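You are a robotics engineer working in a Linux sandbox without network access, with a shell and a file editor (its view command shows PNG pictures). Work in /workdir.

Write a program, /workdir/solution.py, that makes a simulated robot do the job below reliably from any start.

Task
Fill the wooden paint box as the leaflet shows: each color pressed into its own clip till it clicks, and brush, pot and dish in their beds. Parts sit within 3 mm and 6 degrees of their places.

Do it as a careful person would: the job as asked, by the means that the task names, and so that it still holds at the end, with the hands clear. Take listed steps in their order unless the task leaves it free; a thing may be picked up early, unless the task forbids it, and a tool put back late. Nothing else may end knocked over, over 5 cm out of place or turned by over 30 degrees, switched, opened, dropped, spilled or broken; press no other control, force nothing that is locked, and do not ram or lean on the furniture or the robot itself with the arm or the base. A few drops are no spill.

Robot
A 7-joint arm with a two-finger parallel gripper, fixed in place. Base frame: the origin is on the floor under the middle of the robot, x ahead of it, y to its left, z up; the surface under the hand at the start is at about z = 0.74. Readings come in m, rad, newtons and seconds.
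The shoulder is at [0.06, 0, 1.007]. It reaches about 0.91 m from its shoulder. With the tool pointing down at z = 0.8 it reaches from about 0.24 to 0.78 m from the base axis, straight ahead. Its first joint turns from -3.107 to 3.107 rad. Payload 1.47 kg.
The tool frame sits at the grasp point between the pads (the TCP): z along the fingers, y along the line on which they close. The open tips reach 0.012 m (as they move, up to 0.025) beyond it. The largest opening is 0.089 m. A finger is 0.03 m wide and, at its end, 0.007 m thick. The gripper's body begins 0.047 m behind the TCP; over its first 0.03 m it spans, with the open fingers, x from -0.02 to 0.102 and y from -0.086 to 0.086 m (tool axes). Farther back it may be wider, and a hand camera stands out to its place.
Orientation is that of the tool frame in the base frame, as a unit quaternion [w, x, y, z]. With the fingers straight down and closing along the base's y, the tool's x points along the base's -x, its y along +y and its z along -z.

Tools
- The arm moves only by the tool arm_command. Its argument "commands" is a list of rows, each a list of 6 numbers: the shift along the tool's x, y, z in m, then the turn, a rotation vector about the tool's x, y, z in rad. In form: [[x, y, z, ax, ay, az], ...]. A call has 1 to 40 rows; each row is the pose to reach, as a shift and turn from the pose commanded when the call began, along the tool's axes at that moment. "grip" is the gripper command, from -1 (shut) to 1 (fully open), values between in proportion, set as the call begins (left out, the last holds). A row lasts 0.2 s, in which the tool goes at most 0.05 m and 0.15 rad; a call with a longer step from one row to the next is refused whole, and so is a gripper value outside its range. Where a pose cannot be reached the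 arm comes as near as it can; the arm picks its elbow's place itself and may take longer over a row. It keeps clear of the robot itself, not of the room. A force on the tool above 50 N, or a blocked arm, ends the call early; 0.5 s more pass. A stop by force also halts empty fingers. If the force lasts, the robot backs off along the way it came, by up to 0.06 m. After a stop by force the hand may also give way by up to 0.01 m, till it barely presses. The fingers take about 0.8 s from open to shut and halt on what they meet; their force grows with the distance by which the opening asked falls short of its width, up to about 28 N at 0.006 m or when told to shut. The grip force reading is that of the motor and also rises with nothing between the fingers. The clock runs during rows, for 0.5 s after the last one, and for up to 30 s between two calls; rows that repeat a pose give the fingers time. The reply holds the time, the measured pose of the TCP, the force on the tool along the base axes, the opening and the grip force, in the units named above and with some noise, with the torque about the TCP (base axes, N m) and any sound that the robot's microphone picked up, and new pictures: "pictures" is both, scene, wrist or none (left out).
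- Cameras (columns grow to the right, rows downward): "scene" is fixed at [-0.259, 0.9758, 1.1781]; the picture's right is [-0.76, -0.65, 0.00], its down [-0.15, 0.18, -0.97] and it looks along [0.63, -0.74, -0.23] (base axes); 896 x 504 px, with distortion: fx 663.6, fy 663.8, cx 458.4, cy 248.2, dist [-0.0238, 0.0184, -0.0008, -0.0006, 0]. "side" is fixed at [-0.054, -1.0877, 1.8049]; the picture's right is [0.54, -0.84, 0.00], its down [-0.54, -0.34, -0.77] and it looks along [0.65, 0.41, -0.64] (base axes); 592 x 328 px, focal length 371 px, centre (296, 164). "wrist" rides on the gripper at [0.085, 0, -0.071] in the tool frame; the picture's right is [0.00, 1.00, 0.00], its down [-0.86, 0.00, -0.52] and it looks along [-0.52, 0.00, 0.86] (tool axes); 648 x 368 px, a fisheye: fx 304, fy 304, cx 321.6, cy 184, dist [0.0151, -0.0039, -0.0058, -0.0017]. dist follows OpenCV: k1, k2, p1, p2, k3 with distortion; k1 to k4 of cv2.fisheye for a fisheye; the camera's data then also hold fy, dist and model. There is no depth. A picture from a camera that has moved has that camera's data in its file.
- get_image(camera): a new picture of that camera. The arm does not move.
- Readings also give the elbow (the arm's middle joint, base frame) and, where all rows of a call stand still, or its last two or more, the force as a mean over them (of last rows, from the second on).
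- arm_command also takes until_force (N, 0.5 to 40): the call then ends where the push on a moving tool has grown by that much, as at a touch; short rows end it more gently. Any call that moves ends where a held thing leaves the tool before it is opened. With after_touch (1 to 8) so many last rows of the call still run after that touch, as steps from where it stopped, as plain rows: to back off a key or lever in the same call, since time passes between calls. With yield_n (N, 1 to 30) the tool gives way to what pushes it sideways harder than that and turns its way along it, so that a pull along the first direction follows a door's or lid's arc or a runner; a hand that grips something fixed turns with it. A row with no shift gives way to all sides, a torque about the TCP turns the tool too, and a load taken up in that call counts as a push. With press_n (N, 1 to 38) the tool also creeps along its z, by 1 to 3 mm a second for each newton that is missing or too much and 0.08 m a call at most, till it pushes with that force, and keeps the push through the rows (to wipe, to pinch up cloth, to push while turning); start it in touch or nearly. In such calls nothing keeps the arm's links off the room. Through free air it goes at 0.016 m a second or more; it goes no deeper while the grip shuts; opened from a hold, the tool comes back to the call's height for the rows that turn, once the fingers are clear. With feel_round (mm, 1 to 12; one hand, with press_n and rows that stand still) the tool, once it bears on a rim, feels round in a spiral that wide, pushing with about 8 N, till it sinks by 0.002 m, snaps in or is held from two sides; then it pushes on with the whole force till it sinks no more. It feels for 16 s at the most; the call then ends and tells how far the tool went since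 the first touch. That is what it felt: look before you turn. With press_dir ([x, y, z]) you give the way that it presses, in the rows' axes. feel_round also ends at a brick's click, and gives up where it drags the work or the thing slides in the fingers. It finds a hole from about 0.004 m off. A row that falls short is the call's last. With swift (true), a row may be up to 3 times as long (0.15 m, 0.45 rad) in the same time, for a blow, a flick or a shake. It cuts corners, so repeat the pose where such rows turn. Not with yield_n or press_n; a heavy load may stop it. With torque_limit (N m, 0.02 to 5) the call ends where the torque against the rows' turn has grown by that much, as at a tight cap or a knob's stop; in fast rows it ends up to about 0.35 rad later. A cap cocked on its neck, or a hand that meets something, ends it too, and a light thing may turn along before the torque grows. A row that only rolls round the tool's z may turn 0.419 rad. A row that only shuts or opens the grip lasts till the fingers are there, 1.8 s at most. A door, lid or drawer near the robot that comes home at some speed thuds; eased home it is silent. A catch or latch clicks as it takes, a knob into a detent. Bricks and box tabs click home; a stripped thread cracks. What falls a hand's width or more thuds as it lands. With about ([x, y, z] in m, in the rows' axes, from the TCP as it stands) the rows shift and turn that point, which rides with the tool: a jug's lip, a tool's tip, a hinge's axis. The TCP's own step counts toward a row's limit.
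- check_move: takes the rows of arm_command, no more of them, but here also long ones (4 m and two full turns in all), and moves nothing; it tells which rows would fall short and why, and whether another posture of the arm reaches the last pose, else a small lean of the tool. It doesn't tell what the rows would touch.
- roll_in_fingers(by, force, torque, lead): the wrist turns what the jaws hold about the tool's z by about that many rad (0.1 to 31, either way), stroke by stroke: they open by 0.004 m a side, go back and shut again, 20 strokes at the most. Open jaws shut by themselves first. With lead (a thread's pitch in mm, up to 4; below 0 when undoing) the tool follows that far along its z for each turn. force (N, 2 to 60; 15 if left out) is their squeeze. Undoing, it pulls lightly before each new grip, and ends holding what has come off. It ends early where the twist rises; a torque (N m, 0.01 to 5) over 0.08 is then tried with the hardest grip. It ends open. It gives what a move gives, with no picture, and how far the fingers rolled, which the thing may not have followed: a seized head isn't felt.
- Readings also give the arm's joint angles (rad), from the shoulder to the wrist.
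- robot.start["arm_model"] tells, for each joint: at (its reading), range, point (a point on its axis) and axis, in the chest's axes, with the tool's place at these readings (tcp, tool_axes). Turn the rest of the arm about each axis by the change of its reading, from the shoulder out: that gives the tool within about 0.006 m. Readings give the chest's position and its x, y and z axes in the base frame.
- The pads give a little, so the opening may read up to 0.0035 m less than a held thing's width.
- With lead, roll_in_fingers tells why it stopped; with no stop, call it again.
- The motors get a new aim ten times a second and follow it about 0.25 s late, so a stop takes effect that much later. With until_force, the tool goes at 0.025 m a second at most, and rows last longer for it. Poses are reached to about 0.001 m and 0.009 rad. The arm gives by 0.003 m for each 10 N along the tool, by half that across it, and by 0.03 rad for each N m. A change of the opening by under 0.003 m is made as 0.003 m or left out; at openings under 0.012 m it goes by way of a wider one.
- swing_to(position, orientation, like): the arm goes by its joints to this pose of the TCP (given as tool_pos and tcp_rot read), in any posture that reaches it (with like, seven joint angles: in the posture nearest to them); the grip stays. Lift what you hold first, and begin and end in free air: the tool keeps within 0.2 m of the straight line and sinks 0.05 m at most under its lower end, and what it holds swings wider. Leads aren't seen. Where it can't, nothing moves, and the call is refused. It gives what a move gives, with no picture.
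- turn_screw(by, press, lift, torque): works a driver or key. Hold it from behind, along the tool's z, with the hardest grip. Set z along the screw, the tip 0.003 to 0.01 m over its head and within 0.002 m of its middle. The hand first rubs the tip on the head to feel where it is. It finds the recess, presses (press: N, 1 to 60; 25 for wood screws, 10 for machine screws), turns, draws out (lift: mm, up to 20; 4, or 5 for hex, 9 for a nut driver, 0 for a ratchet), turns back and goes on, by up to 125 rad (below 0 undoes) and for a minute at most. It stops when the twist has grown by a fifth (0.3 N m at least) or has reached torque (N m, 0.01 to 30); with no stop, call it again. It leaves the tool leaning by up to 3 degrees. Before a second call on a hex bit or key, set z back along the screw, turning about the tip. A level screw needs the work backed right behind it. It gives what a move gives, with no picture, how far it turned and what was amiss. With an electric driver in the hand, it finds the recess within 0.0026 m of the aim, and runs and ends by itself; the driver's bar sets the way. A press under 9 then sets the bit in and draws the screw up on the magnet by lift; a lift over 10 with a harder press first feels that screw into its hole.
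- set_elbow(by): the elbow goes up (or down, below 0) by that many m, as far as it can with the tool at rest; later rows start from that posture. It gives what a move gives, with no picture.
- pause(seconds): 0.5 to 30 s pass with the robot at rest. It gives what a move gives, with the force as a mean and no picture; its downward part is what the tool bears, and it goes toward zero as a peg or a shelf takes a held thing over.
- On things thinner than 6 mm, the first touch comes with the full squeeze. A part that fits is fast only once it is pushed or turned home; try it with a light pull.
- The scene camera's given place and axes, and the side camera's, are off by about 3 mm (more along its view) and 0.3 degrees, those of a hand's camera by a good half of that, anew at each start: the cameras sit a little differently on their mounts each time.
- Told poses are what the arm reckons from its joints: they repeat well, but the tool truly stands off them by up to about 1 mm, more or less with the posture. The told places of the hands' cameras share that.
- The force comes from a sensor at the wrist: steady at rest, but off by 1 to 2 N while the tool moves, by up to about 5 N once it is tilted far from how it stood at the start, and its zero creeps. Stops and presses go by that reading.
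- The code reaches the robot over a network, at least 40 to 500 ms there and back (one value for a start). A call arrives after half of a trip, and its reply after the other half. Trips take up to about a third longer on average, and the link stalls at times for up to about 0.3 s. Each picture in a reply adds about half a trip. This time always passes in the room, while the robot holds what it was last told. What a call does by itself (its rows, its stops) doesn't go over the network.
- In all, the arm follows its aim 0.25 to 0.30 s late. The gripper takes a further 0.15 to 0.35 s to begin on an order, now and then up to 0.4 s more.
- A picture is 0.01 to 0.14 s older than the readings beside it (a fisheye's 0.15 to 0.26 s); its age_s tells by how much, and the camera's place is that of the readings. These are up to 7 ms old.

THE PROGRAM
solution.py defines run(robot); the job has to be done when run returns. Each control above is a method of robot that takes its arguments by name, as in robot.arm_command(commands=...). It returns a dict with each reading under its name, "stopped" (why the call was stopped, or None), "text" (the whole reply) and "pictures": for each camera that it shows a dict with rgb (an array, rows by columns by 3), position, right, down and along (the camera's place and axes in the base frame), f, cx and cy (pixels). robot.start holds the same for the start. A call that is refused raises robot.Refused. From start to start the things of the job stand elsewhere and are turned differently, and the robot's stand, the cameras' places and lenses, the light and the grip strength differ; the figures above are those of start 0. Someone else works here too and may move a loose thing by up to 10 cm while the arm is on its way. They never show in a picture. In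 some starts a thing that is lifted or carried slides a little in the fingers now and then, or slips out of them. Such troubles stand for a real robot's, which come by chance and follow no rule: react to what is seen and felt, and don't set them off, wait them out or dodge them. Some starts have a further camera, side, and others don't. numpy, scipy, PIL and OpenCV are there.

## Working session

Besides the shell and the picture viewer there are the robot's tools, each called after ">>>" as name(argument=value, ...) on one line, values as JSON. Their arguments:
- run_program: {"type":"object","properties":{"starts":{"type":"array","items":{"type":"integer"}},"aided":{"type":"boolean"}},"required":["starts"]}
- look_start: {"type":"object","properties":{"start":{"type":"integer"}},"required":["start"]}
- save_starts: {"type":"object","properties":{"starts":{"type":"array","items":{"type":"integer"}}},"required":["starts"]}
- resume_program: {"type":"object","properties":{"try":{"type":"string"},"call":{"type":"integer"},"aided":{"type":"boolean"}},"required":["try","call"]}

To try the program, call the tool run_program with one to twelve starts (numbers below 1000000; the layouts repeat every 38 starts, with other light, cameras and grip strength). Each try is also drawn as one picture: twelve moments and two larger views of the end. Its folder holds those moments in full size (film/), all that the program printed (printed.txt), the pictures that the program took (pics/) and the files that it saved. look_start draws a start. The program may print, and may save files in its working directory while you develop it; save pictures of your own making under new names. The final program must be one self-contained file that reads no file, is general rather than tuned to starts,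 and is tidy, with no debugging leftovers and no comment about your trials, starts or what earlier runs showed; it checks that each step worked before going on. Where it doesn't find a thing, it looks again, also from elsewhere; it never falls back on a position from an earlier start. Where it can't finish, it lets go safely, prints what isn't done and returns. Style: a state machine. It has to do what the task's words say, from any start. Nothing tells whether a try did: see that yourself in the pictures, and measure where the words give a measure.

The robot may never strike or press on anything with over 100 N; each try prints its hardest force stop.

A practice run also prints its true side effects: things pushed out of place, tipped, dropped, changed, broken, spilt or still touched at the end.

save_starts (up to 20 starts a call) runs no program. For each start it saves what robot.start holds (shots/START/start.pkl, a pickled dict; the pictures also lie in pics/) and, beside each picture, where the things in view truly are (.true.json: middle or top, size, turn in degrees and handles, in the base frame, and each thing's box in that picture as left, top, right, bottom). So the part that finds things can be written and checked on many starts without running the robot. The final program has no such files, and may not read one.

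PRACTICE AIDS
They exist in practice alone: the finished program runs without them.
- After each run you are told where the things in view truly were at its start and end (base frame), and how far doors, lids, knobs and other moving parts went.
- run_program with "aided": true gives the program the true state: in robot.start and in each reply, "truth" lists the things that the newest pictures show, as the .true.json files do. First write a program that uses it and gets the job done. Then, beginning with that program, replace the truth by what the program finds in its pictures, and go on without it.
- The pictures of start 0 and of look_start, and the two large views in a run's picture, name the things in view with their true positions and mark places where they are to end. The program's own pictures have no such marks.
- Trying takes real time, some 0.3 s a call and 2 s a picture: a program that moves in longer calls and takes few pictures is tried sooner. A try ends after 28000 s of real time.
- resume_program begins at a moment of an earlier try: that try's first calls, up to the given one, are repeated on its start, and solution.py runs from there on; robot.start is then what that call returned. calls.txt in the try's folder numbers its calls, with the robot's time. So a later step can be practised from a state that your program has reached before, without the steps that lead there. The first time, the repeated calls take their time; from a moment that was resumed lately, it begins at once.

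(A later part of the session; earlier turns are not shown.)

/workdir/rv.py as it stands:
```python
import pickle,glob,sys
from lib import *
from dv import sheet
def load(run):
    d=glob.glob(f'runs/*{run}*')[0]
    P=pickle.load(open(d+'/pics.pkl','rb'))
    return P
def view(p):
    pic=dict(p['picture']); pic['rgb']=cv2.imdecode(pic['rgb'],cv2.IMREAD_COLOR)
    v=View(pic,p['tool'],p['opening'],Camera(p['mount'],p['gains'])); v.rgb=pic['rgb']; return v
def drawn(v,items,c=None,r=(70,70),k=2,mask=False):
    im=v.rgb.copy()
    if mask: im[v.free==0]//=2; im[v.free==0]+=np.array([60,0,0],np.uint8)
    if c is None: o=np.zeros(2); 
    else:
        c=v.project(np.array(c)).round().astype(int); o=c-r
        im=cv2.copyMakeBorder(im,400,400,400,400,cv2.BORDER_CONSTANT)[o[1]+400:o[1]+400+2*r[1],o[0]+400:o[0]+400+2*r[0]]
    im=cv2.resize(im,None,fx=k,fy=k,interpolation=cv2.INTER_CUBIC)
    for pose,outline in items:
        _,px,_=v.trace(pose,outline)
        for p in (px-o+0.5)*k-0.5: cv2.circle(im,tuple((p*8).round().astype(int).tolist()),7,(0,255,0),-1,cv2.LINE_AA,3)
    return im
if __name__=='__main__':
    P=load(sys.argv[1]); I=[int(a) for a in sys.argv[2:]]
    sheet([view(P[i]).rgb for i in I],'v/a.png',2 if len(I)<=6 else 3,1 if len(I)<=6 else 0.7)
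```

>>> run_program(starts=[40,74,34,9], aided=true)

```text
start 40: the program ran to its end; ended at 603 s after 188 calls; force stops 0; side effects: none; picture: runs/018_start40/film.png
truly, at the start (base frame, m): water pot middle [0.649, 0.015, 0.766], turned -114.0 degrees; mixing dish middle [0.637, -0.271, 0.759], turned -20.0 degrees; water brush middle [0.666, 0.43, 0.759], turned -108.0 degrees; white paint pan middle [0.481, -0.1, 0.757], turned -34.0 degrees; yellow paint pan middle [0.545, 0.326, 0.757], turned -98.0 degrees; orange paint pan middle [0.465, -0.237, 0.757], turned 39.0 degrees; red paint pan middle [0.447, 0.314, 0.757], turned 102.0 degrees; pink paint pan middle [0.49, 0.447, 0.757], turned 58.0 degrees; purple paint pan middle [0.736, -0.11, 0.757], turned 4.0 degrees; blue paint pan middle [0.749, 0.095, 0.757], turned 126.0 degrees; teal paint pan middle [0.423, 0.015, 0.755], turned 44.0 degrees; green paint pan middle [0.53, -0.264, 0.757], turned -14.0 degrees; brown paint pan middle [0.548, 0.46, 0.757], turned -10.0 degrees; grey paint pan middle [0.531, -0.143, 0.757], turned 112.0 degrees; black paint pan middle [0.436, 0.38, 0.757], turned -63.0 degrees; wooden paint box middle [0.535, 0.1, 0.759], turned -90.0 degrees
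truly, at the end (base frame, m): water pot middle [0.65, 0.015, 0.766], turned -114.0 degrees; mixing dish middle [0.637, -0.271, 0.759], turned -20.0 degrees; water brush middle [0.666, 0.431, 0.759], turned -108.0 degrees; white paint pan middle [0.565, 0.196, 0.769], turned -90.0 degrees; yellow paint pan middle [0.565, 0.171, 0.769], turned -90.0 degrees; orange paint pan middle [0.565, 0.146, 0.769], turned 90.0 degrees; red paint pan middle [0.622, 0.022, 0.76], turned -35.0 degrees; pink paint pan middle [0.49, 0.447, 0.757], turned 58.0 degrees; purple paint pan middle [0.736, -0.11, 0.757], turned 4.0 degrees; blue paint pan middle [0.749, 0.095, 0.757], turned 126.0 degrees; teal paint pan middle [0.423, 0.015, 0.755], turned 44.0 degrees; green paint pan middle [0.53, -0.264, 0.757], turned -14.0 degrees; brown paint pan middle [0.548, 0.46, 0.757], turned -10.0 degrees; grey paint pan middle [0.531, -0.143, 0.757], turned 112.0 degrees; black paint pan middle [0.436, 0.38, 0.757], turned -63.0 degrees
DROP red; carry, red: 
red slipped out of the fingers
GIVEN UP red
Not done: red, pink, purple, blue, teal, green, brown, grey, black, brush, dish, pot
t 603.1 pics 96 calls 189

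start 74: the program ran to its end; ended at 11917 s after 4002 calls; force stops 0; side effects: none; picture: runs/018_start74/film.png
truly, at the start (base frame, m): water pot middle [0.773, -0.016, 0.766], turned -25.0 degrees; mixing dish middle [0.734, -0.147, 0.759], turned 106.0 degrees; water brush middle [0.732, 0.44, 0.755], turned -171.0 degrees; white paint pan middle [0.542, -0.203, 0.757], turned -51.0 degrees; yellow paint pan middle [0.521, 0.261, 0.754], turned 148.0 degrees; orange paint pan middle [0.583, -0.131, 0.757], turned 128.0 degrees; red paint pan middle [0.479, 0.328, 0.748], turned 17.0 degrees; pink paint pan middle [0.674, 0.496, 0.752], turned 67.0 degrees; purple paint pan middle [0.791, 0.182, 0.757], turned 134.0 degrees; blue paint pan middle [0.771, 0.131, 0.757], turned -168.0 degrees; teal paint pan middle [0.473, 0.129, 0.748], turned -68.0 degrees; green paint pan middle [0.619, -0.258, 0.757], turned -82.0 degrees; brown paint pan middle [0.592, 0.399, 0.757], turned 152.0 degrees; grey paint pan middle [0.523, -0.15, 0.755], turned 115.0 degrees; black paint pan middle [0.671, 0.369, 0.757], turned -150.0 degrees
truly, at the end (base frame, m): water pot middle [0.667, 0.02, 0.778], turned 173.0 degrees; mixing dish middle [0.606, 0.02, 0.771], turned 24.0 degrees; water brush middle [0.636, 0.132, 0.767], turned -90.0 degrees; white paint pan middle [0.665, 0.197, 0.769], turned -90.0 degrees; yellow paint pan middle [0.665, 0.172, 0.769], turned 90.0 degrees; orange paint pan middle [0.665, 0.147, 0.769], turned 90.0 degrees; red paint pan middle [0.665, 0.122, 0.769], turned 90.0 degrees; pink paint pan middle [0.665, 0.097, 0.769], turned -90.0 degrees; purple paint pan middle [0.665, 0.072, 0.769], turned -90.0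 degrees; blue paint pan middle [0.607, 0.197, 0.769], turned 90.0 degrees; teal paint pan middle [0.607, 0.172, 0.769], turned 90.0 degrees; green paint pan middle [0.607, 0.147, 0.769], turned 90.0 degrees; brown paint pan middle [0.607, 0.122, 0.769], turned -90.0 degrees; grey paint pan middle [0.607, 0.097, 0.769], turned -90.0 degrees; black paint pan middle [0.607, 0.072, 0.769], turned -90.0 degrees; wooden paint box middle [0.636, 0.101, 0.759], turned -90.0 degrees
DROP red; carry, red: 
red slipped out of the fingers
DROP purple; carry, purple: 
purple slipped out of the fingers
DROP blue; carry, blue: 
blue slipped out of the fingers
DROP teal; carry, teal: 
teal slipped out of the fingers
set_down, teal: the arm did not get there (out of reach)
DROP green; carry, green: 
green slipped out of the fingers
DROP brown; carry, brown: 
brown slipped out of the fingers
DROP grey; carry, grey: 
grey slipped out of the fingers
DROP black; carry, black: 
black slipped out of the fingers
DROP brush; carry, brush: 
brush slipped out of the fingers
DROP brush; carry, brush: 
brush slipped out of the fingers
DROP dish; carry, dish: 
dish slipped out of the fingers
DROP dish; carry, dish: 
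dish slipped out of the fingers
DROP pot; carry, pot: 
pot slipped out of the fingers
DROP pot; carry, pot: 
pot slipped out of the fingers
The box is filled.
t 11916.7 pics 1568 calls 4003

start 34: the program ran to its end; ended at 3741 s after 1255 calls; force stops 0; side effects: none; picture: runs/018_start34/film.png
truly, at the start (base frame, m): water pot middle [0.761, 0.075, 0.766], turned -58.0 degrees; mixing dish middle [0.703, -0.218, 0.759], turned 53.0 degrees; water brush middle [0.763, 0.429, 0.76], turned 176.0 degrees; white paint pan middle [0.565, -0.069, 0.757], turned 160.0 degrees; yellow paint pan middle [0.481, 0.424, 0.757], turned 29.0 degrees; orange paint pan middle [0.46, 0.012, 0.751], turned -21.0 degrees; red paint pan middle [0.519, 0.551, 0.751], turned 31.0 degrees; pink paint pan middle [0.503, 0.314, 0.757], turned -176.0 degrees; purple paint pan middle [0.786, 0.22, 0.757], turned -168.0 degrees; blue paint pan middle [0.689, 0.115, 0.757], turned 115.0 degrees; teal paint pan middle [0.396, 0.18, 0.748], turned -152.0 degrees; green paint pan middle [0.446, 0.126, 0.748], turned -65.0 degrees; brown paint pan middle [0.452, 0.208, 0.748], turned -35.0 degrees; grey paint pan middle [0.48, -0.185, 0.757], turned -23.0 degrees; black paint pan middle [0.579, 0.504, 0.757], turned 78.0 degrees; wooden paint box middle [0.585, 0.15, 0.759], turned -90.0 degrees
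truly, at the end (base frame, m): water pot middle [0.615, 0.069, 0.778], turned 178.0 degrees; mixing dish middle [0.557, 0.068, 0.771], turned 11.0 degrees; water brush middle [0.583, 0.18, 0.767], turned -89.0 degrees; white paint pan middle [0.612, 0.245, 0.769], turned 91.0 degrees; yellow paint pan middle [0.612, 0.22, 0.769], turned -89.0 degrees; orange paint pan middle [0.613, 0.195, 0.769], turned -89.0 degrees; red paint pan middle [0.613, 0.17, 0.769], turned -89.0 degrees; pink paint pan middle [0.613, 0.145, 0.769], turned 91.0 degrees; purple paint pan middle [0.614, 0.12, 0.769], turned -89.0 degrees; blue paint pan middle [0.554, 0.244, 0.769], turned 91.0 degrees; teal paint pan middle [0.554, 0.219, 0.769], turned 91.0 degrees; green paint pan middle [0.555, 0.194, 0.769], turned -89.0 degrees; brown paint pan middle [0.555, 0.169, 0.769], turned 91.0 degrees; grey paint pan middle [0.555, 0.144, 0.769], turned -89.0 degrees; black paint pan middle [0.556, 0.119, 0.769], turned 91.0 degrees; wooden paint box middle [0.584, 0.149, 0.759], turned -89.0 degrees
DROP red; carry, red: 
red slipped out of the fingers
DROP purple; carry, purple: 
purple slipped out of the fingers
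DROP blue; carry, blue: 
blue slipped out of the fingers
DROP teal; carry, teal: 
teal slipped out of the fingers
DROP green; carry, green: 
green slipped out of the fingers
DROP brown; carry, brown: 
brown slipped out of the fingers
DROP grey; carry, grey: 
grey slipped out of the fingers
DROP black; carry, black: 
black slipped out of the fingers
DROP brush; carry, brush: 
brush slipped out of the fingers
DROP brush; carry, brush: 
brush slipped out of the fingers
DROP dish; carry, dish: 
dish slipped out of the fingers
DROP dish; carry, dish: 
dish slipped out of the fingers
DROP pot; carry, pot: 
pot slipped out of the fingers
DROP pot; carry, pot: 
pot slipped out of the fingers
The box is filled.
t 3741.1 pics 596 calls 1256

start 9: the program ran to its end; ended at 6293 s after 1726 calls; force stops 0; side effects: none; picture: runs/018_start9/film.png
truly, at the start (base frame, m): water pot middle [0.747, 0.057, 0.766], turned -34.0 degrees; mixing dish middle [0.685, -0.402, 0.759], turned -167.0 degrees; water brush middle [0.677, 0.219, 0.755], turned 47.0 degrees; white paint pan middle [0.564, -0.398, 0.757], turned 11.0 degrees; yellow paint pan middle [0.438, 0.322, 0.757], turned -36.0 degrees; orange paint pan middle [0.493, -0.306, 0.757], turned -13.0 degrees; red paint pan middle [0.391, 0.102, 0.748], turned -166.0 degrees; pink paint pan middle [0.554, 0.254, 0.757], turned 135.0 degrees; purple paint pan middle [0.75, -0.192, 0.757], turned -3.0 degrees; blue paint pan middle [0.718, -0.058, 0.757], turned -120.0 degrees; teal paint pan middle [0.408, -0.243, 0.751], turned 170.0 degrees; green paint pan middle [0.54, -0.326, 0.757], turned -170.0 degrees; brown paint pan middle [0.527, 0.324, 0.757], turned 180.0 degrees; grey paint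 pan middle [0.303, -0.34, 0.748], turned 51.0 degrees; black paint pan middle [0.361, -0.076, 0.748], turned 112.0 degrees; wooden paint box middle [0.535, -0.05, 0.759], turned -90.0 degrees
truly, at the end (base frame, m): water pot middle [0.673, 0.043, 0.766], turned -83.0 degrees; mixing dish middle [0.509, -0.13, 0.771], turned 109.0 degrees; water brush middle [0.543, -0.041, 0.77], turned -89.0 degrees; white paint pan middle [0.568, 0.046, 0.769], turned 90.0 degrees; yellow paint pan middle [0.568, 0.021, 0.769], turned -90.0 degrees; orange paint pan middle [0.567, -0.004, 0.769], turned -90.0 degrees; red paint pan middle [0.567, -0.029, 0.769], turned 90.0 degrees; pink paint pan middle [0.567, -0.054, 0.769], turned 90.0 degrees; purple paint pan middle [0.567, -0.079, 0.769], turned 90.0 degrees; blue paint pan middle [0.51, 0.046, 0.769], turned -91.0 degrees; teal paint pan middle [0.51, 0.021, 0.769], turned -90.0 degrees; green paint pan middle [0.509, -0.004, 0.769], turned 90.0 degrees; brown paint pan middle [0.509, -0.029, 0.769], turned 90.0 degrees; grey paint pan middle [0.509, -0.054, 0.769], turned -90.0 degrees; black paint pan middle [0.509, -0.079, 0.769], turned -90.0 degrees
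DROP red; carry, red: 
red slipped out of the fingers
carry, pink: it has slid in the fingers
DROP purple; carry, purple: 
purple slipped out of the fingers
DROP blue; carry, blue: 
blue slipped out of the fingers
DROP teal; carry, teal: 
teal slipped out of the fingers
DROP green; carry, green: 
green slipped out of the fingers
carry, brown: the arm did not get there (stopped in row 7: the held thing left the tool; the commanded pose is now the measured one)
brown slipped out of the fingers
carry, brown: it has slid in the fingers
DROP grey; carry, grey: 
grey slipped out of the fingers
carry, black: the arm did not get there (stopped in row 4: the held thing left the tool; the commanded pose is now the measured one)
black slipped out of the fingers
DROP brush; carry, brush: 
brush slipped out of the fingers
inspect, brush: it is no longer where it was
inspect, brush: it is no longer where it was
inspect, brush: it is no longer where it was
DROP brush; carry, brush: 
brush slipped out of the fingers
inspect, brush: it is no longer where it was
inspect, brush: it is no longer where it was
inspect, brush: it is no longer where it was
DROP dish; carry, dish: 
dish slipped out of the fingers
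DROP dish; carry, dish: 
dish slipped out of the fingers
DROP pot; carry, pot: 
pot slipped out of the fingers
GIVEN UP pot
Not done: pot
t 6292.5 pics 937 calls 1727
```

```bash
cd /workdir; ls; wc -l src/*.py; cat drops.py
```

```text
ba.py
base.py
cam.py
clean.py
dev_collect.py
dev_ins.py
dev_lag.py
drops.py
dv.py
e1.py
ed.py
ins.sh
lib.py
m.py
mk.sh
mkres.py
pics
runs
rv.py
shots
solution.py
src
src_015
start0
stat.sh
t_55.py
t_69.py
t_74.py
t_a.py
t_b.py
t_box.py
t_br.py
t_br2.py
t_c.py
t_close.py
t_dbg.py
t_fit.py
t_flip.py
t_geo.py
t_plan.py
t_r.py
t_reg.py
t_sur.py
t_w.py
t_w2.py
tab.py
truth.py
v
  202 src/a_head.py
   93 src/b_view.py
  150 src/c_outline.py
   66 src/d2_sight.py
  270 src/d3_things.py
   64 src/d3b_tumbled.py
  195 src/d4_grasp.py
  198 src/d_world.py
  109 src/e_arm.py
  407 src/f_job.py
   74 src/z_dev.py
   27 src/z_drop.py
    8 src/z_res.py
 1863 total
import sys,re,glob,pickle,numpy as np
from dv import tname
from rv import load
def tr(P,i,name):
    for j in list(range(i,max(i-3,0),-1)):
        for t in P[j]['truth'] or []:
            if t['name']==tname(name): return t
def report(run,only=None):
    P=load(run); L=open(glob.glob(f'runs/*{run}*')[0]+'/log.txt').read().splitlines()
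    name=None; on=False; out=[]
    for l in L:
        m=re.match(r'== (\w+) (\w+) t (\S+) call (\d+)',l)
        if m:
            st=m.group(1)
            if m.group(2)!=name: on=False
            name=m.group(2)
            if on and st in('survey','take','set_down','nudge_brush','carry'): out.append({'survey':'S','take':'T','set_down':'D','nudge_brush':'N','carry':'C'}[st]+(m.group(4) if only else ''))
        if ('DROP' in l or 'left the tool' in l and l.startswith('!!')) and (only is None or name==only): on=True; out.append(f'\n{name} drop:')
        if not on: continue
        if l.startswith('!!') and "''" not in l: out.append('!'+l[12:50])
        if l.startswith('   grasp'): out.append('('+' '.join(l.split()[1:7])+')')
        m=re.match(r'   (recognise|tumbled) (\[.*?\]) (\w+ )?(\[.*?\]) (.*)',l)
        if m:
            I=eval(m.group(2)); near=np.array(eval(m.group(4))); r=eval(m.group(5).replace('np.float64','')); t=tr(P,I[-1],name)
            if t is None: continue
            c=np.array(t['centre']); d=np.linalg.norm((near-c)[:2])
            if r is None:
                if d<0.03: out.append(f'[{m.group(1)[0]}{I[0]} None d{d*1e3:.0f} t{t["tilt"]:.0f}]')
            else:
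                e=np.linalg.norm(r[1]-c)
                if d<0.035 or m.group(1)=='tumbled': out.append(f'[{m.group(1)[0]}{I[0]} {r[0]} e{e*1e3:.0f} z{c[2]*1e3-749:.0f} t{r[2]}/{t["tilt"]:.0f} q{r[3]}]')
    print('##',run,' '.join(out))
if __name__=='__main__':
    for a in sys.argv[1:]: report(*a.split(':'))
```

```bash
cd /workdir; cat src/f_job.py
```

```text
# ---------------------------------------------------------------- the job, as a state machine

HOMES = [make_pose((0.48, aside, 1.05), turn(0.45 * level(-np.pi / 2)) @ pointing_down(0.1)) for aside in (0.08, -0.15, 0.25)]
CARRY_HEIGHT = 0.045
ON_RIM, BLOCKED = 0.0026, 0.0085
PRESS_FORCES = (7, 13, 19, 24, 29, 34, 38, 42, 45, 47)
MAX_SETBACKS, MAX_GRASPS, MAX_SURVEYS = 40, 14, 4


class Job:
    """Each state is a method that does one step, checks it, and returns the next state."""

    def __init__(self, robot):
        self.arm = Arm(robot)
        self.refused = robot.Refused
        self.world = None
        self.name = self.thing = None
        self.grasp = self.held = self.box_record = None
        self.last_seen = HOMES[0][:3, 3]
        self.failed_grasps, self.clicked = [], []
        self.counts = Counter()

    def run(self):
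        state = self.find_the_box
        while state:
            try:
                state = state()
            except (Setback, self.refused) as trouble:
                print(f"{state.__name__}, {self.name or 'start'}: {trouble}")
                self.counts["setbacks"] += 1
                state = None if state == self.finish else self.recover if self.counts["setbacks"] < MAX_SETBACKS else self.finish
        missing = [name for name in LEAFLET_ORDER if not self.world or name not in self.world.seated]
        print("Not done: " + ", ".join(missing) if missing else "The box is filled.")

    # ---- moving and looking

    @property
    def load(self):
        return None if self.held is None else apply(self.held, body_points(self.thing.kind))

    def go(self, goal, opening=None, picture=False):
        self.arm.keep_elbow_up()
        widest = max(self.arm.opening, opening or 0)
        self.arm.follow(self.world.route(self.arm.aim, goal, round(widest, 3), self.load), opening, picture)

    def look(self, target, heading, **options):
        """The view of a target from about this side, in a list; an empty one where the hand cannot go there."""
        tool = self.world.viewpoint(target, heading, **options)
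        if tool is None:
            return []
        self.go(tool, FULL_OPENING, picture=True)
        return [self.arm.view()]

    def look_closely(self, target):
        """Views from two opposite sides, so that the errors of the camera's mount cancel."""
        first = np.pi / 2 if lean_and_twist(self.arm.aim)[1] > 0 else -np.pi / 2
        return [view for side in (first, -first) for view in self.look(target, azimuth(target) + side)]

    def look_at_box(self):
        """Measures where the box stands, from straight above."""
        views = self.look(shifted(self.world.box, BOX_HEIGHT * UP)[:3, 3], heading_of(self.world.box[:3, 1]),
                          distance=0.17, leans=(10, 2, 20, 30))
        box = refine(views, self.world.box, OUTLINES["box"], FLAT, (8, 5, 3, 2)) if views else None
        if box is None or quality(views, box, OUTLINES["box"]) < 0.5:
            raise Setback("the box is not where it was")
        self.world.box = box
        return views[0], box

    def go_home(self):
        """Rises clear of the table, as far as the joints allow, and swings into the plain posture."""
        with contextlib.suppress(Setback):
            self.rise()
        with contextlib.suppress(Setback):
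            self.go(HOMES[0])
        self.arm.swing_to(HOMES[0])

    def box_from_home(self, mat_height):
        for home in HOMES:
            self.arm.swing_to(home)
            self.arm.follow([home], FULL_OPENING if self.held is None else None, picture=True)
            view = self.arm.view()
            box = find_box(view, mat_height)
            if box is not None:
                return view, box
        raise Setback("the box is not in sight")

    def identify(self, views, place):
        """The pan, dish or pot near a place. What has fallen over or tumbled is looked at from more sides."""
        thing = recognise(views, self.world, place) if views else None
        if thing is None and views and self.may_have_fallen_at(place):
            views = views + self.look(place, azimuth(place)) + self.look(place, azimuth(place) + 2.5)
            thing = search_tumbled(views, self.world, kind_of(self.name), place)
        if thing and thing.kind == "pan" and FALLEN < thing.tilt < np.pi - FALLEN:
            if thing.look != "pan" or thing.tint is None:
                facing = heading_of(thing.pose[:3, 2])
                views = views + self.look(thing.position, facing) + self.look(thing.position, facing + np.pi)
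                thing = paint_side(views, thing)
        return thing

    def may_have_fallen_at(self, place):
        """Whether the chosen thing is missing and this is a likely place for it. Each vain survey widens the circle."""
        if self.name in (None, "brush") or self.world.named(self.name):
            return False
        return np.linalg.norm(place - self.last_seen) < 0.15 * max(1, self.counts["surveys", self.name]) ** 2

    def fingertips_over(self, point):
        """The tool pose, lined up with the box, at which the shut fingertips touch this point."""
        return make_pose(point + tip_reach(0) * UP, pointing_down(heading_of(self.world.box[:3, 0])))

    def let_go(self, retreat):
        self.arm.set_opening(self.arm.opening + WIDE_PLAY)
        self.held = None
        self.arm.follow(line_between(self.arm.aim, shifted(self.arm.aim, retreat), 0.01))

    # ---- getting to know the table

    def find_the_box(self):
        view, box = self.box_from_home(ROUGH_TABLE_HEIGHT + MAT_THICKNESS)
        balance(view, box)
        self.world = World(box, box @ make_pose((0, MAT_FROM_BOX, 0)))
        floor = self.fingertips_over(self.world.place_of("dish")[:3, 3] - HALF_SIZES["dish"][2] * UP)
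        self.go(shifted(floor, 0.04 * UP), 0.0)
        if not self.arm.feel(shifted(floor, -0.02 * UP), step=0.002):
            raise Setback("the floor of the box was not felt")
        box = shifted(box, (self.arm.tool - floor)[2, 3] * UP)
        self.world = World(box, box @ make_pose((0, MAT_FROM_BOX, 0)))
        self.arm.follow([shifted(self.arm.aim, 0.04 * UP)])
        views, along = [view], heading_of(box[:3, 0])
        for place, heading, distance in ((0.02, 0, 0.17), (0, np.pi / 2, 0.2), (0, 2.3, 0.15), (-0.02, np.pi, 0.17)):
            views += self.look(apply(box, np.array([[place, 0, 0.015]]))[0], along + heading, distance=distance)
        self.world.box = calibrate(views, box)
        self.box_record = self.look_at_box()
        return self.survey

    def survey(self):
        """Looks over the whole work area; each further survey for the same thing looks from other places."""
        world, views = self.world, []
        again = self.counts["surveys", self.name]
        self.counts["surveys", self.name] += 1
        columns = np.array([-0.33, -0.11, 0.11, 0.33]) * (1 + 0.2 * again)
        for row, (depth, leans) in enumerate(((0.06, (25, 15, 35, 45)), (-0.11, (25, 15, 35, 5)), (-0.27, (15, 5, -5)))):
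            for column in columns[::-1] if row % 2 else columns:
                target = apply(world.mat, np.array([[column, depth, 0]]))[0]
                views += self.look(target, azimuth(target) + 0.5 * (again % 2), distance=0.26, leans=leans)
        mat = find_mat(views, world.mat_height)
        if quality(views, mat, OUTLINES["mat"]) > 0.4:
            world.mat = mat
        world.loose, world.doubts = [], []
        brush = None if "brush" in world.seated else find_brush(views, world)
        world.loose += [brush] if brush else []
        discover(views, world, spots(views, world, (0.55 + 0.05 * again, 0.285)))
        world.doubts = changes(self.box_record, self.look_at_box(), world) + world.doubts
        return self.clarify

    def clarify(self):
        """Takes a close look at every place where the survey saw something that it could not name."""
        world, puzzles = self.world, []
        while world.doubts:
            place = world.doubts.pop(int(np.argmin([np.linalg.norm(p - self.arm.tool[:3, 3]) for p in world.doubts])))
            shadow = 0.025 if world.in_box(place) else 0.008
            if any(block_distance(place, thing.pose, HALF_SIZES[thing.kind]) < shadow for thing in world.loose):
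                continue
            views = self.look_closely(place)
            thing = self.identify(views, place)
            if thing is None and views and "brush" not in world.seated and not world.named("brush"):
                thing = find_brush(views, world)
            if thing:
                world.loose.append(thing)
            else:
                puzzles.append(place)
        world.doubts = puzzles
        return self.choose

    # ---- one thing after another

    def choose(self):
        self.name = next((name for name in LEAFLET_ORDER if name not in self.world.seated), None)
        if self.name is None:
            return self.check_all
        if self.arm.contorted:
            self.go_home()
        self.thing = self.world.named(self.name)
        if self.thing:
            return self.inspect if self.counts["grasps", self.name] < MAX_GRASPS else self.finish
        return self.survey if self.counts["surveys", self.name] < MAX_SURVEYS else self.finish

    def inspect(self):
        """Measures the chosen thing from close by, and makes sure that it is the right one."""
        world, old = self.world, self.thing
        self.counts["grasps", self.name] += 1
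        views = self.look_closely(old.position * (1, 1, 0) + (world.ground(old.position) + 0.008) * UP)
        world.loose.remove(old)
        self.last_seen = old.position
        if old.kind == "brush" and views:
            self.thing = confirmed(views, world, search_brush(views, world, old.position, 0.012, heading_of(old.pose[:3, 0])))
        else:
            self.thing = self.identify(views, old.position)
        if self.thing is None:
            print(f"inspect, {self.name}: it is no longer where it was")
            return self.survey
        self.counts["surveys", self.name] = 0
        world.loose.append(self.thing)
        if world.named(self.name) is not self.thing:
            return self.choose
        miss = (np.linalg.inv(world.place_of(self.name)) @ self.thing.pose)[:3]
        if self.name == "brush":
            in_bed = miss[0, 0] > 0.995 and (np.abs(miss[:, 3]) < (0.03, 0.004, 0.003)).all()
            return self.nudge_brush if in_bed else self.take
        if np.linalg.norm(miss[:, 3]) > 0.0025 or self.thing.tilt > 0.1:
            return self.take
        world.loose.remove(self.thing)
        self.arm.clicked = self.name in self.clicked
        return self.press if self.thing.kind == "pan" else self.check_one

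    def take(self):
        arm, thing = self.arm, self.thing
        self.grasp = grasp = plan_grasp(self.world, thing, self.failed_grasps)
        self.failed_grasps.append(grasp.tool)
        self.go(shifted(grasp.tool, grasp.retreat), grasp.opening, picture=True)
        view, outline = arm.view(), OUTLINES[thing.look]
        seen = refine([view], thing.pose, outline, FLAT)
        if quality([view], seen, outline) < 0.4 or np.linalg.norm((seen - thing.pose)[:3, 3]) > 0.004:
            self.failed_grasps.pop()
            return self.inspect
        if arm.feel(grasp.tool):
            if np.linalg.norm((arm.tool - grasp.tool)[:3, 3]) > 0.002:
                raise Setback("the fingers met something on the way down")
        elif not arm.is_at(grasp.tool):
            raise Setback("it is out of reach this way")
        if not grasp.firm:
            arm.feel(shifted(grasp.tool, -0.004 * unit(grasp.retreat)), step=0.001)
            arm.follow([shifted(arm.aim, -0.001 * unit(grasp.retreat))])
        arm.set_opening(0.0)
        if not grasp.width - 0.004 < arm.opening < grasp.width + (0.002 if grasp.plain else 0.012):
            arm.set_opening(grasp.opening)
            raise Setback("the fingers did not close on it")
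        self.held = squared_up(np.linalg.inv(arm.tool) @ thing.pose, thing.kind)
        self.world.loose.remove(thing)
        lowest = apply(arm.tool, self.load)[:, 2].min()
        rise = max(self.world.mat_height + CARRY_HEIGHT - lowest, 0.025)
        arm.follow(line_between(arm.aim, shifted(arm.aim, rise * UP), 0.015))
        self.failed_grasps.pop()
        return self.carry if grasp.plain else self.set_down

    def seat(self):
        """The tool pose at which the held thing lies in its place."""
        place = self.world.place_of(self.name)
        if self.thing.kind != "brush":
            place = place @ make_pose(axes=turn(heading_of(self.held[0, :3]) * -UP))
        return place @ np.linalg.inv(self.held)

    def carry(self):
        """Brings the thing over its place, and measures there how it sits in the hand and where the box stands."""
        self.go(shifted(self.seat(), (CARRY_HEIGHT - BOX_FLOOR) * UP), picture=True)
        view = self.arm.view()
        held = seen_in_hand(view, self.thing, self.held, self.arm.opening)
        if held is None:
            print(f"carry, {self.name}: it has slid in the fingers")
            return self.set_down
        box = line_up(view, self.world.box)
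        if box is None:
            raise Setback("the box is not where it was")
        self.held, self.world.box = held, box
        return self.lay_brush if self.name == "brush" else self.insert

    def insert(self):
        """Lowers the thing into its clip or ring by touch, and feels round for the opening if it lands on the rim."""
        arm, seat = self.arm, self.seat()
        arm.clicked = False
        arm.correct_to(shifted(seat, 0.02 * UP))
        for last_try in (False, False, True):
            arm.correct_to(shifted(seat, 0.0135 * UP))
            arm.correct_to(shifted(seat, 0.009 * UP))
            arm.aim = arm.tool
            arm.feel(shifted(seat, -0.002 * UP), step=0.002)
            miss = (arm.tool - seat)[:3, 3]
            if miss[2] < ON_RIM or np.linalg.norm(miss[:2]) < 0.0003 or last_try:
                break
            arm.follow([shifted(arm.aim, 0.012 * UP)])
        first_touch = miss[2]
        if ON_RIM < first_touch < BLOCKED:
            arm.feel_round()
            miss = (arm.tool - seat)[:3, 3]
            self.world.box = shifted(self.world.box, miss * (1, 1, 0))
        if miss[2] > max(ON_RIM, first_touch - 0.0025) and not arm.clicked:
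            raise Setback("it does not go in")
        self.let_go(0.025 * UP)
        return self.press if self.thing.kind == "pan" else self.check_one

    def press(self):
        """Presses the pan with the shut fingertips, harder step by step, until the clip clicks."""
        arm, place = self.arm, self.world.place_of(self.name)
        top = self.fingertips_over(apply(place, np.array([[PLAIN_ASIDE["pan"], 0, HALF_SIZES["pan"][2]]]))[0])
        if arm.tool[2, 3] > top[2, 3] + 0.04:
            self.go(shifted(top, 0.03 * UP), 0.0)
        arm.set_opening(0.0)
        arm.correct_to(shifted(top, 0.008 * UP))
        idle = arm.force
        if not arm.feel(shifted(top, -0.003 * UP), step=0.002) or (arm.tool - top)[2, 3] > 0.0035:
            raise Setback("it does not lie in its clip")
        for force in PRESS_FORCES:
            if not arm.push_down(force, idle) or arm.clicked:
                break
        arm.send([shifted(top, 0.01 * UP), shifted(top, 0.03 * UP)])
        if not arm.clicked:
            raise Setback("the clip did not click")
        self.clicked.append(self.name)
        return self.check_one

    def lay_brush(self):
        """The fingers do not fit between the pans, so they open just above them."""
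        arm, seat = self.arm, self.seat()
        rise = self.world.mat_height + BOX_FLOOR + 2 * HALF_SIZES["pan"][2] + 0.001 + tip_reach(0.018) - seat[2, 3]
        arm.correct_to(shifted(seat, (rise + 0.011) * UP))
        arm.correct_to(shifted(seat, (rise + 0.005) * UP))
        arm.aim = arm.tool
        if arm.feel(shifted(seat, rise * UP), step=0.002) and (arm.tool - seat)[2, 3] > rise + 0.003:
            raise Setback("its bed is blocked")
        self.let_go(0.025 * UP)
        return self.check_one

    def nudge_brush(self):
        """Pushes the brush along its bed, by the end that stands out."""
        arm, place = self.arm, self.world.place_of("brush")
        miss = (self.thing.position - place[:3, 3]) @ place[:3, 0]
        outward = np.sign(miss) * place[:3, 0]
        end = self.fingertips_over(place[:3, 3] + (HALF_SIZES["brush"][0] + 0.015) * outward + 0.003 * UP)
        start = shifted(end, (abs(miss) + 0.005) * outward)
        self.go(shifted(start, 0.03 * UP), 0.0)
        self.world.loose.remove(self.thing)
        if arm.feel(start, step=0.002):
            raise Setback("no room behind it")
        arm.feel(end, step=0.001)
        arm.follow([shifted(arm.aim, 0.003 * outward), shifted(arm.aim, 0.003 * outward + 0.03 * UP)])
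        return self.check_one

    def check_one(self):
        record = self.look_at_box()
        if not sits_right([record[0]], self.world, self.name):
            raise Setback("it does not sit in its place")
        self.box_record = record
        self.world.seated.append(self.name)
        return self.choose

    def set_down(self):
        """Stands the held thing upright on a free place, from where it can be taken afresh."""
        arm, thing = self.arm, self.thing
        thing.pose = arm.tool @ self.held
        goals = (plan_set_down(self.world, thing, self.held, self.grasp.width, arm.aim, righting) for righting in (True, False))
        goal = next((goal for goal in goals if goal is not None), None)
        if goal is None:
            raise Setback("no free place to set it down")
        self.go(shifted(goal, CARRY_HEIGHT * UP))
        arm.follow([shifted(goal, 0.03 * UP), shifted(goal, 0.018 * UP)])
        arm.feel(shifted(goal, -0.004 * UP), step=0.002)
        thing.pose = arm.tool @ self.held
        self.let_go(APPROACH * unit(UP - goal[:3, 2]))
        self.world.loose.append(thing)
        arm.follow([shifted(arm.aim, 0.02 * UP)])
        self.look_at_box()
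        return self.inspect

    # ---- troubles, and the end

    def rise(self):
        """Backs straight out of whatever the hand is near, and up."""
        arm = self.arm
        arm.aim = arm.tool
        height = self.world.mat_height + 0.1 - arm.tool[2, 3] if self.world else 0
        if height > 0:
            back = shifted(arm.tool, min(height, 0.03) * unit(UP - arm.tool[:3, 2]))
            inward = -0.03 * level(azimuth(back[:3, 3])) * (np.hypot(*back[:2, 3]) > 0.7)
            arm.follow(line_between(arm.tool, back, 0.015) + line_between(back, shifted(back, height * UP + inward), 0.03))

    def recover(self):
        if self.held is not None and self.arm.opening < 0.6 * self.grasp.width:
            print(f"{self.name} slipped out of the fingers")
            self.held, self.last_seen = None, self.arm.tool[:3, 3]
        if self.box_record is None:
            self.rise()
            return self.find_the_box
        self.go_home()
        self.world.box = self.box_from_home(self.world.mat_height)[1]
        return self.survey if self.held is None else self.set_down

    def check_all(self):
        views = [self.look_at_box()[0]]
        for name in list(self.world.seated):
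            if not sits_right(views, self.world, name):
                self.world.seated.remove(name)
        return self.finish if len(self.world.seated) == len(LEAFLET_ORDER) else self.choose

    def finish(self):
        if self.held is not None and self.arm.opening > 0.6 * self.grasp.width:
            self.arm.aim = self.arm.tool
            for _ in range(4):
                if self.arm.feel(shifted(self.arm.aim, -0.1 * UP)):
                    break
            self.let_go(0.02 * UP)
        self.rise()
        return None


def run(robot):
    Job(robot).run()
```

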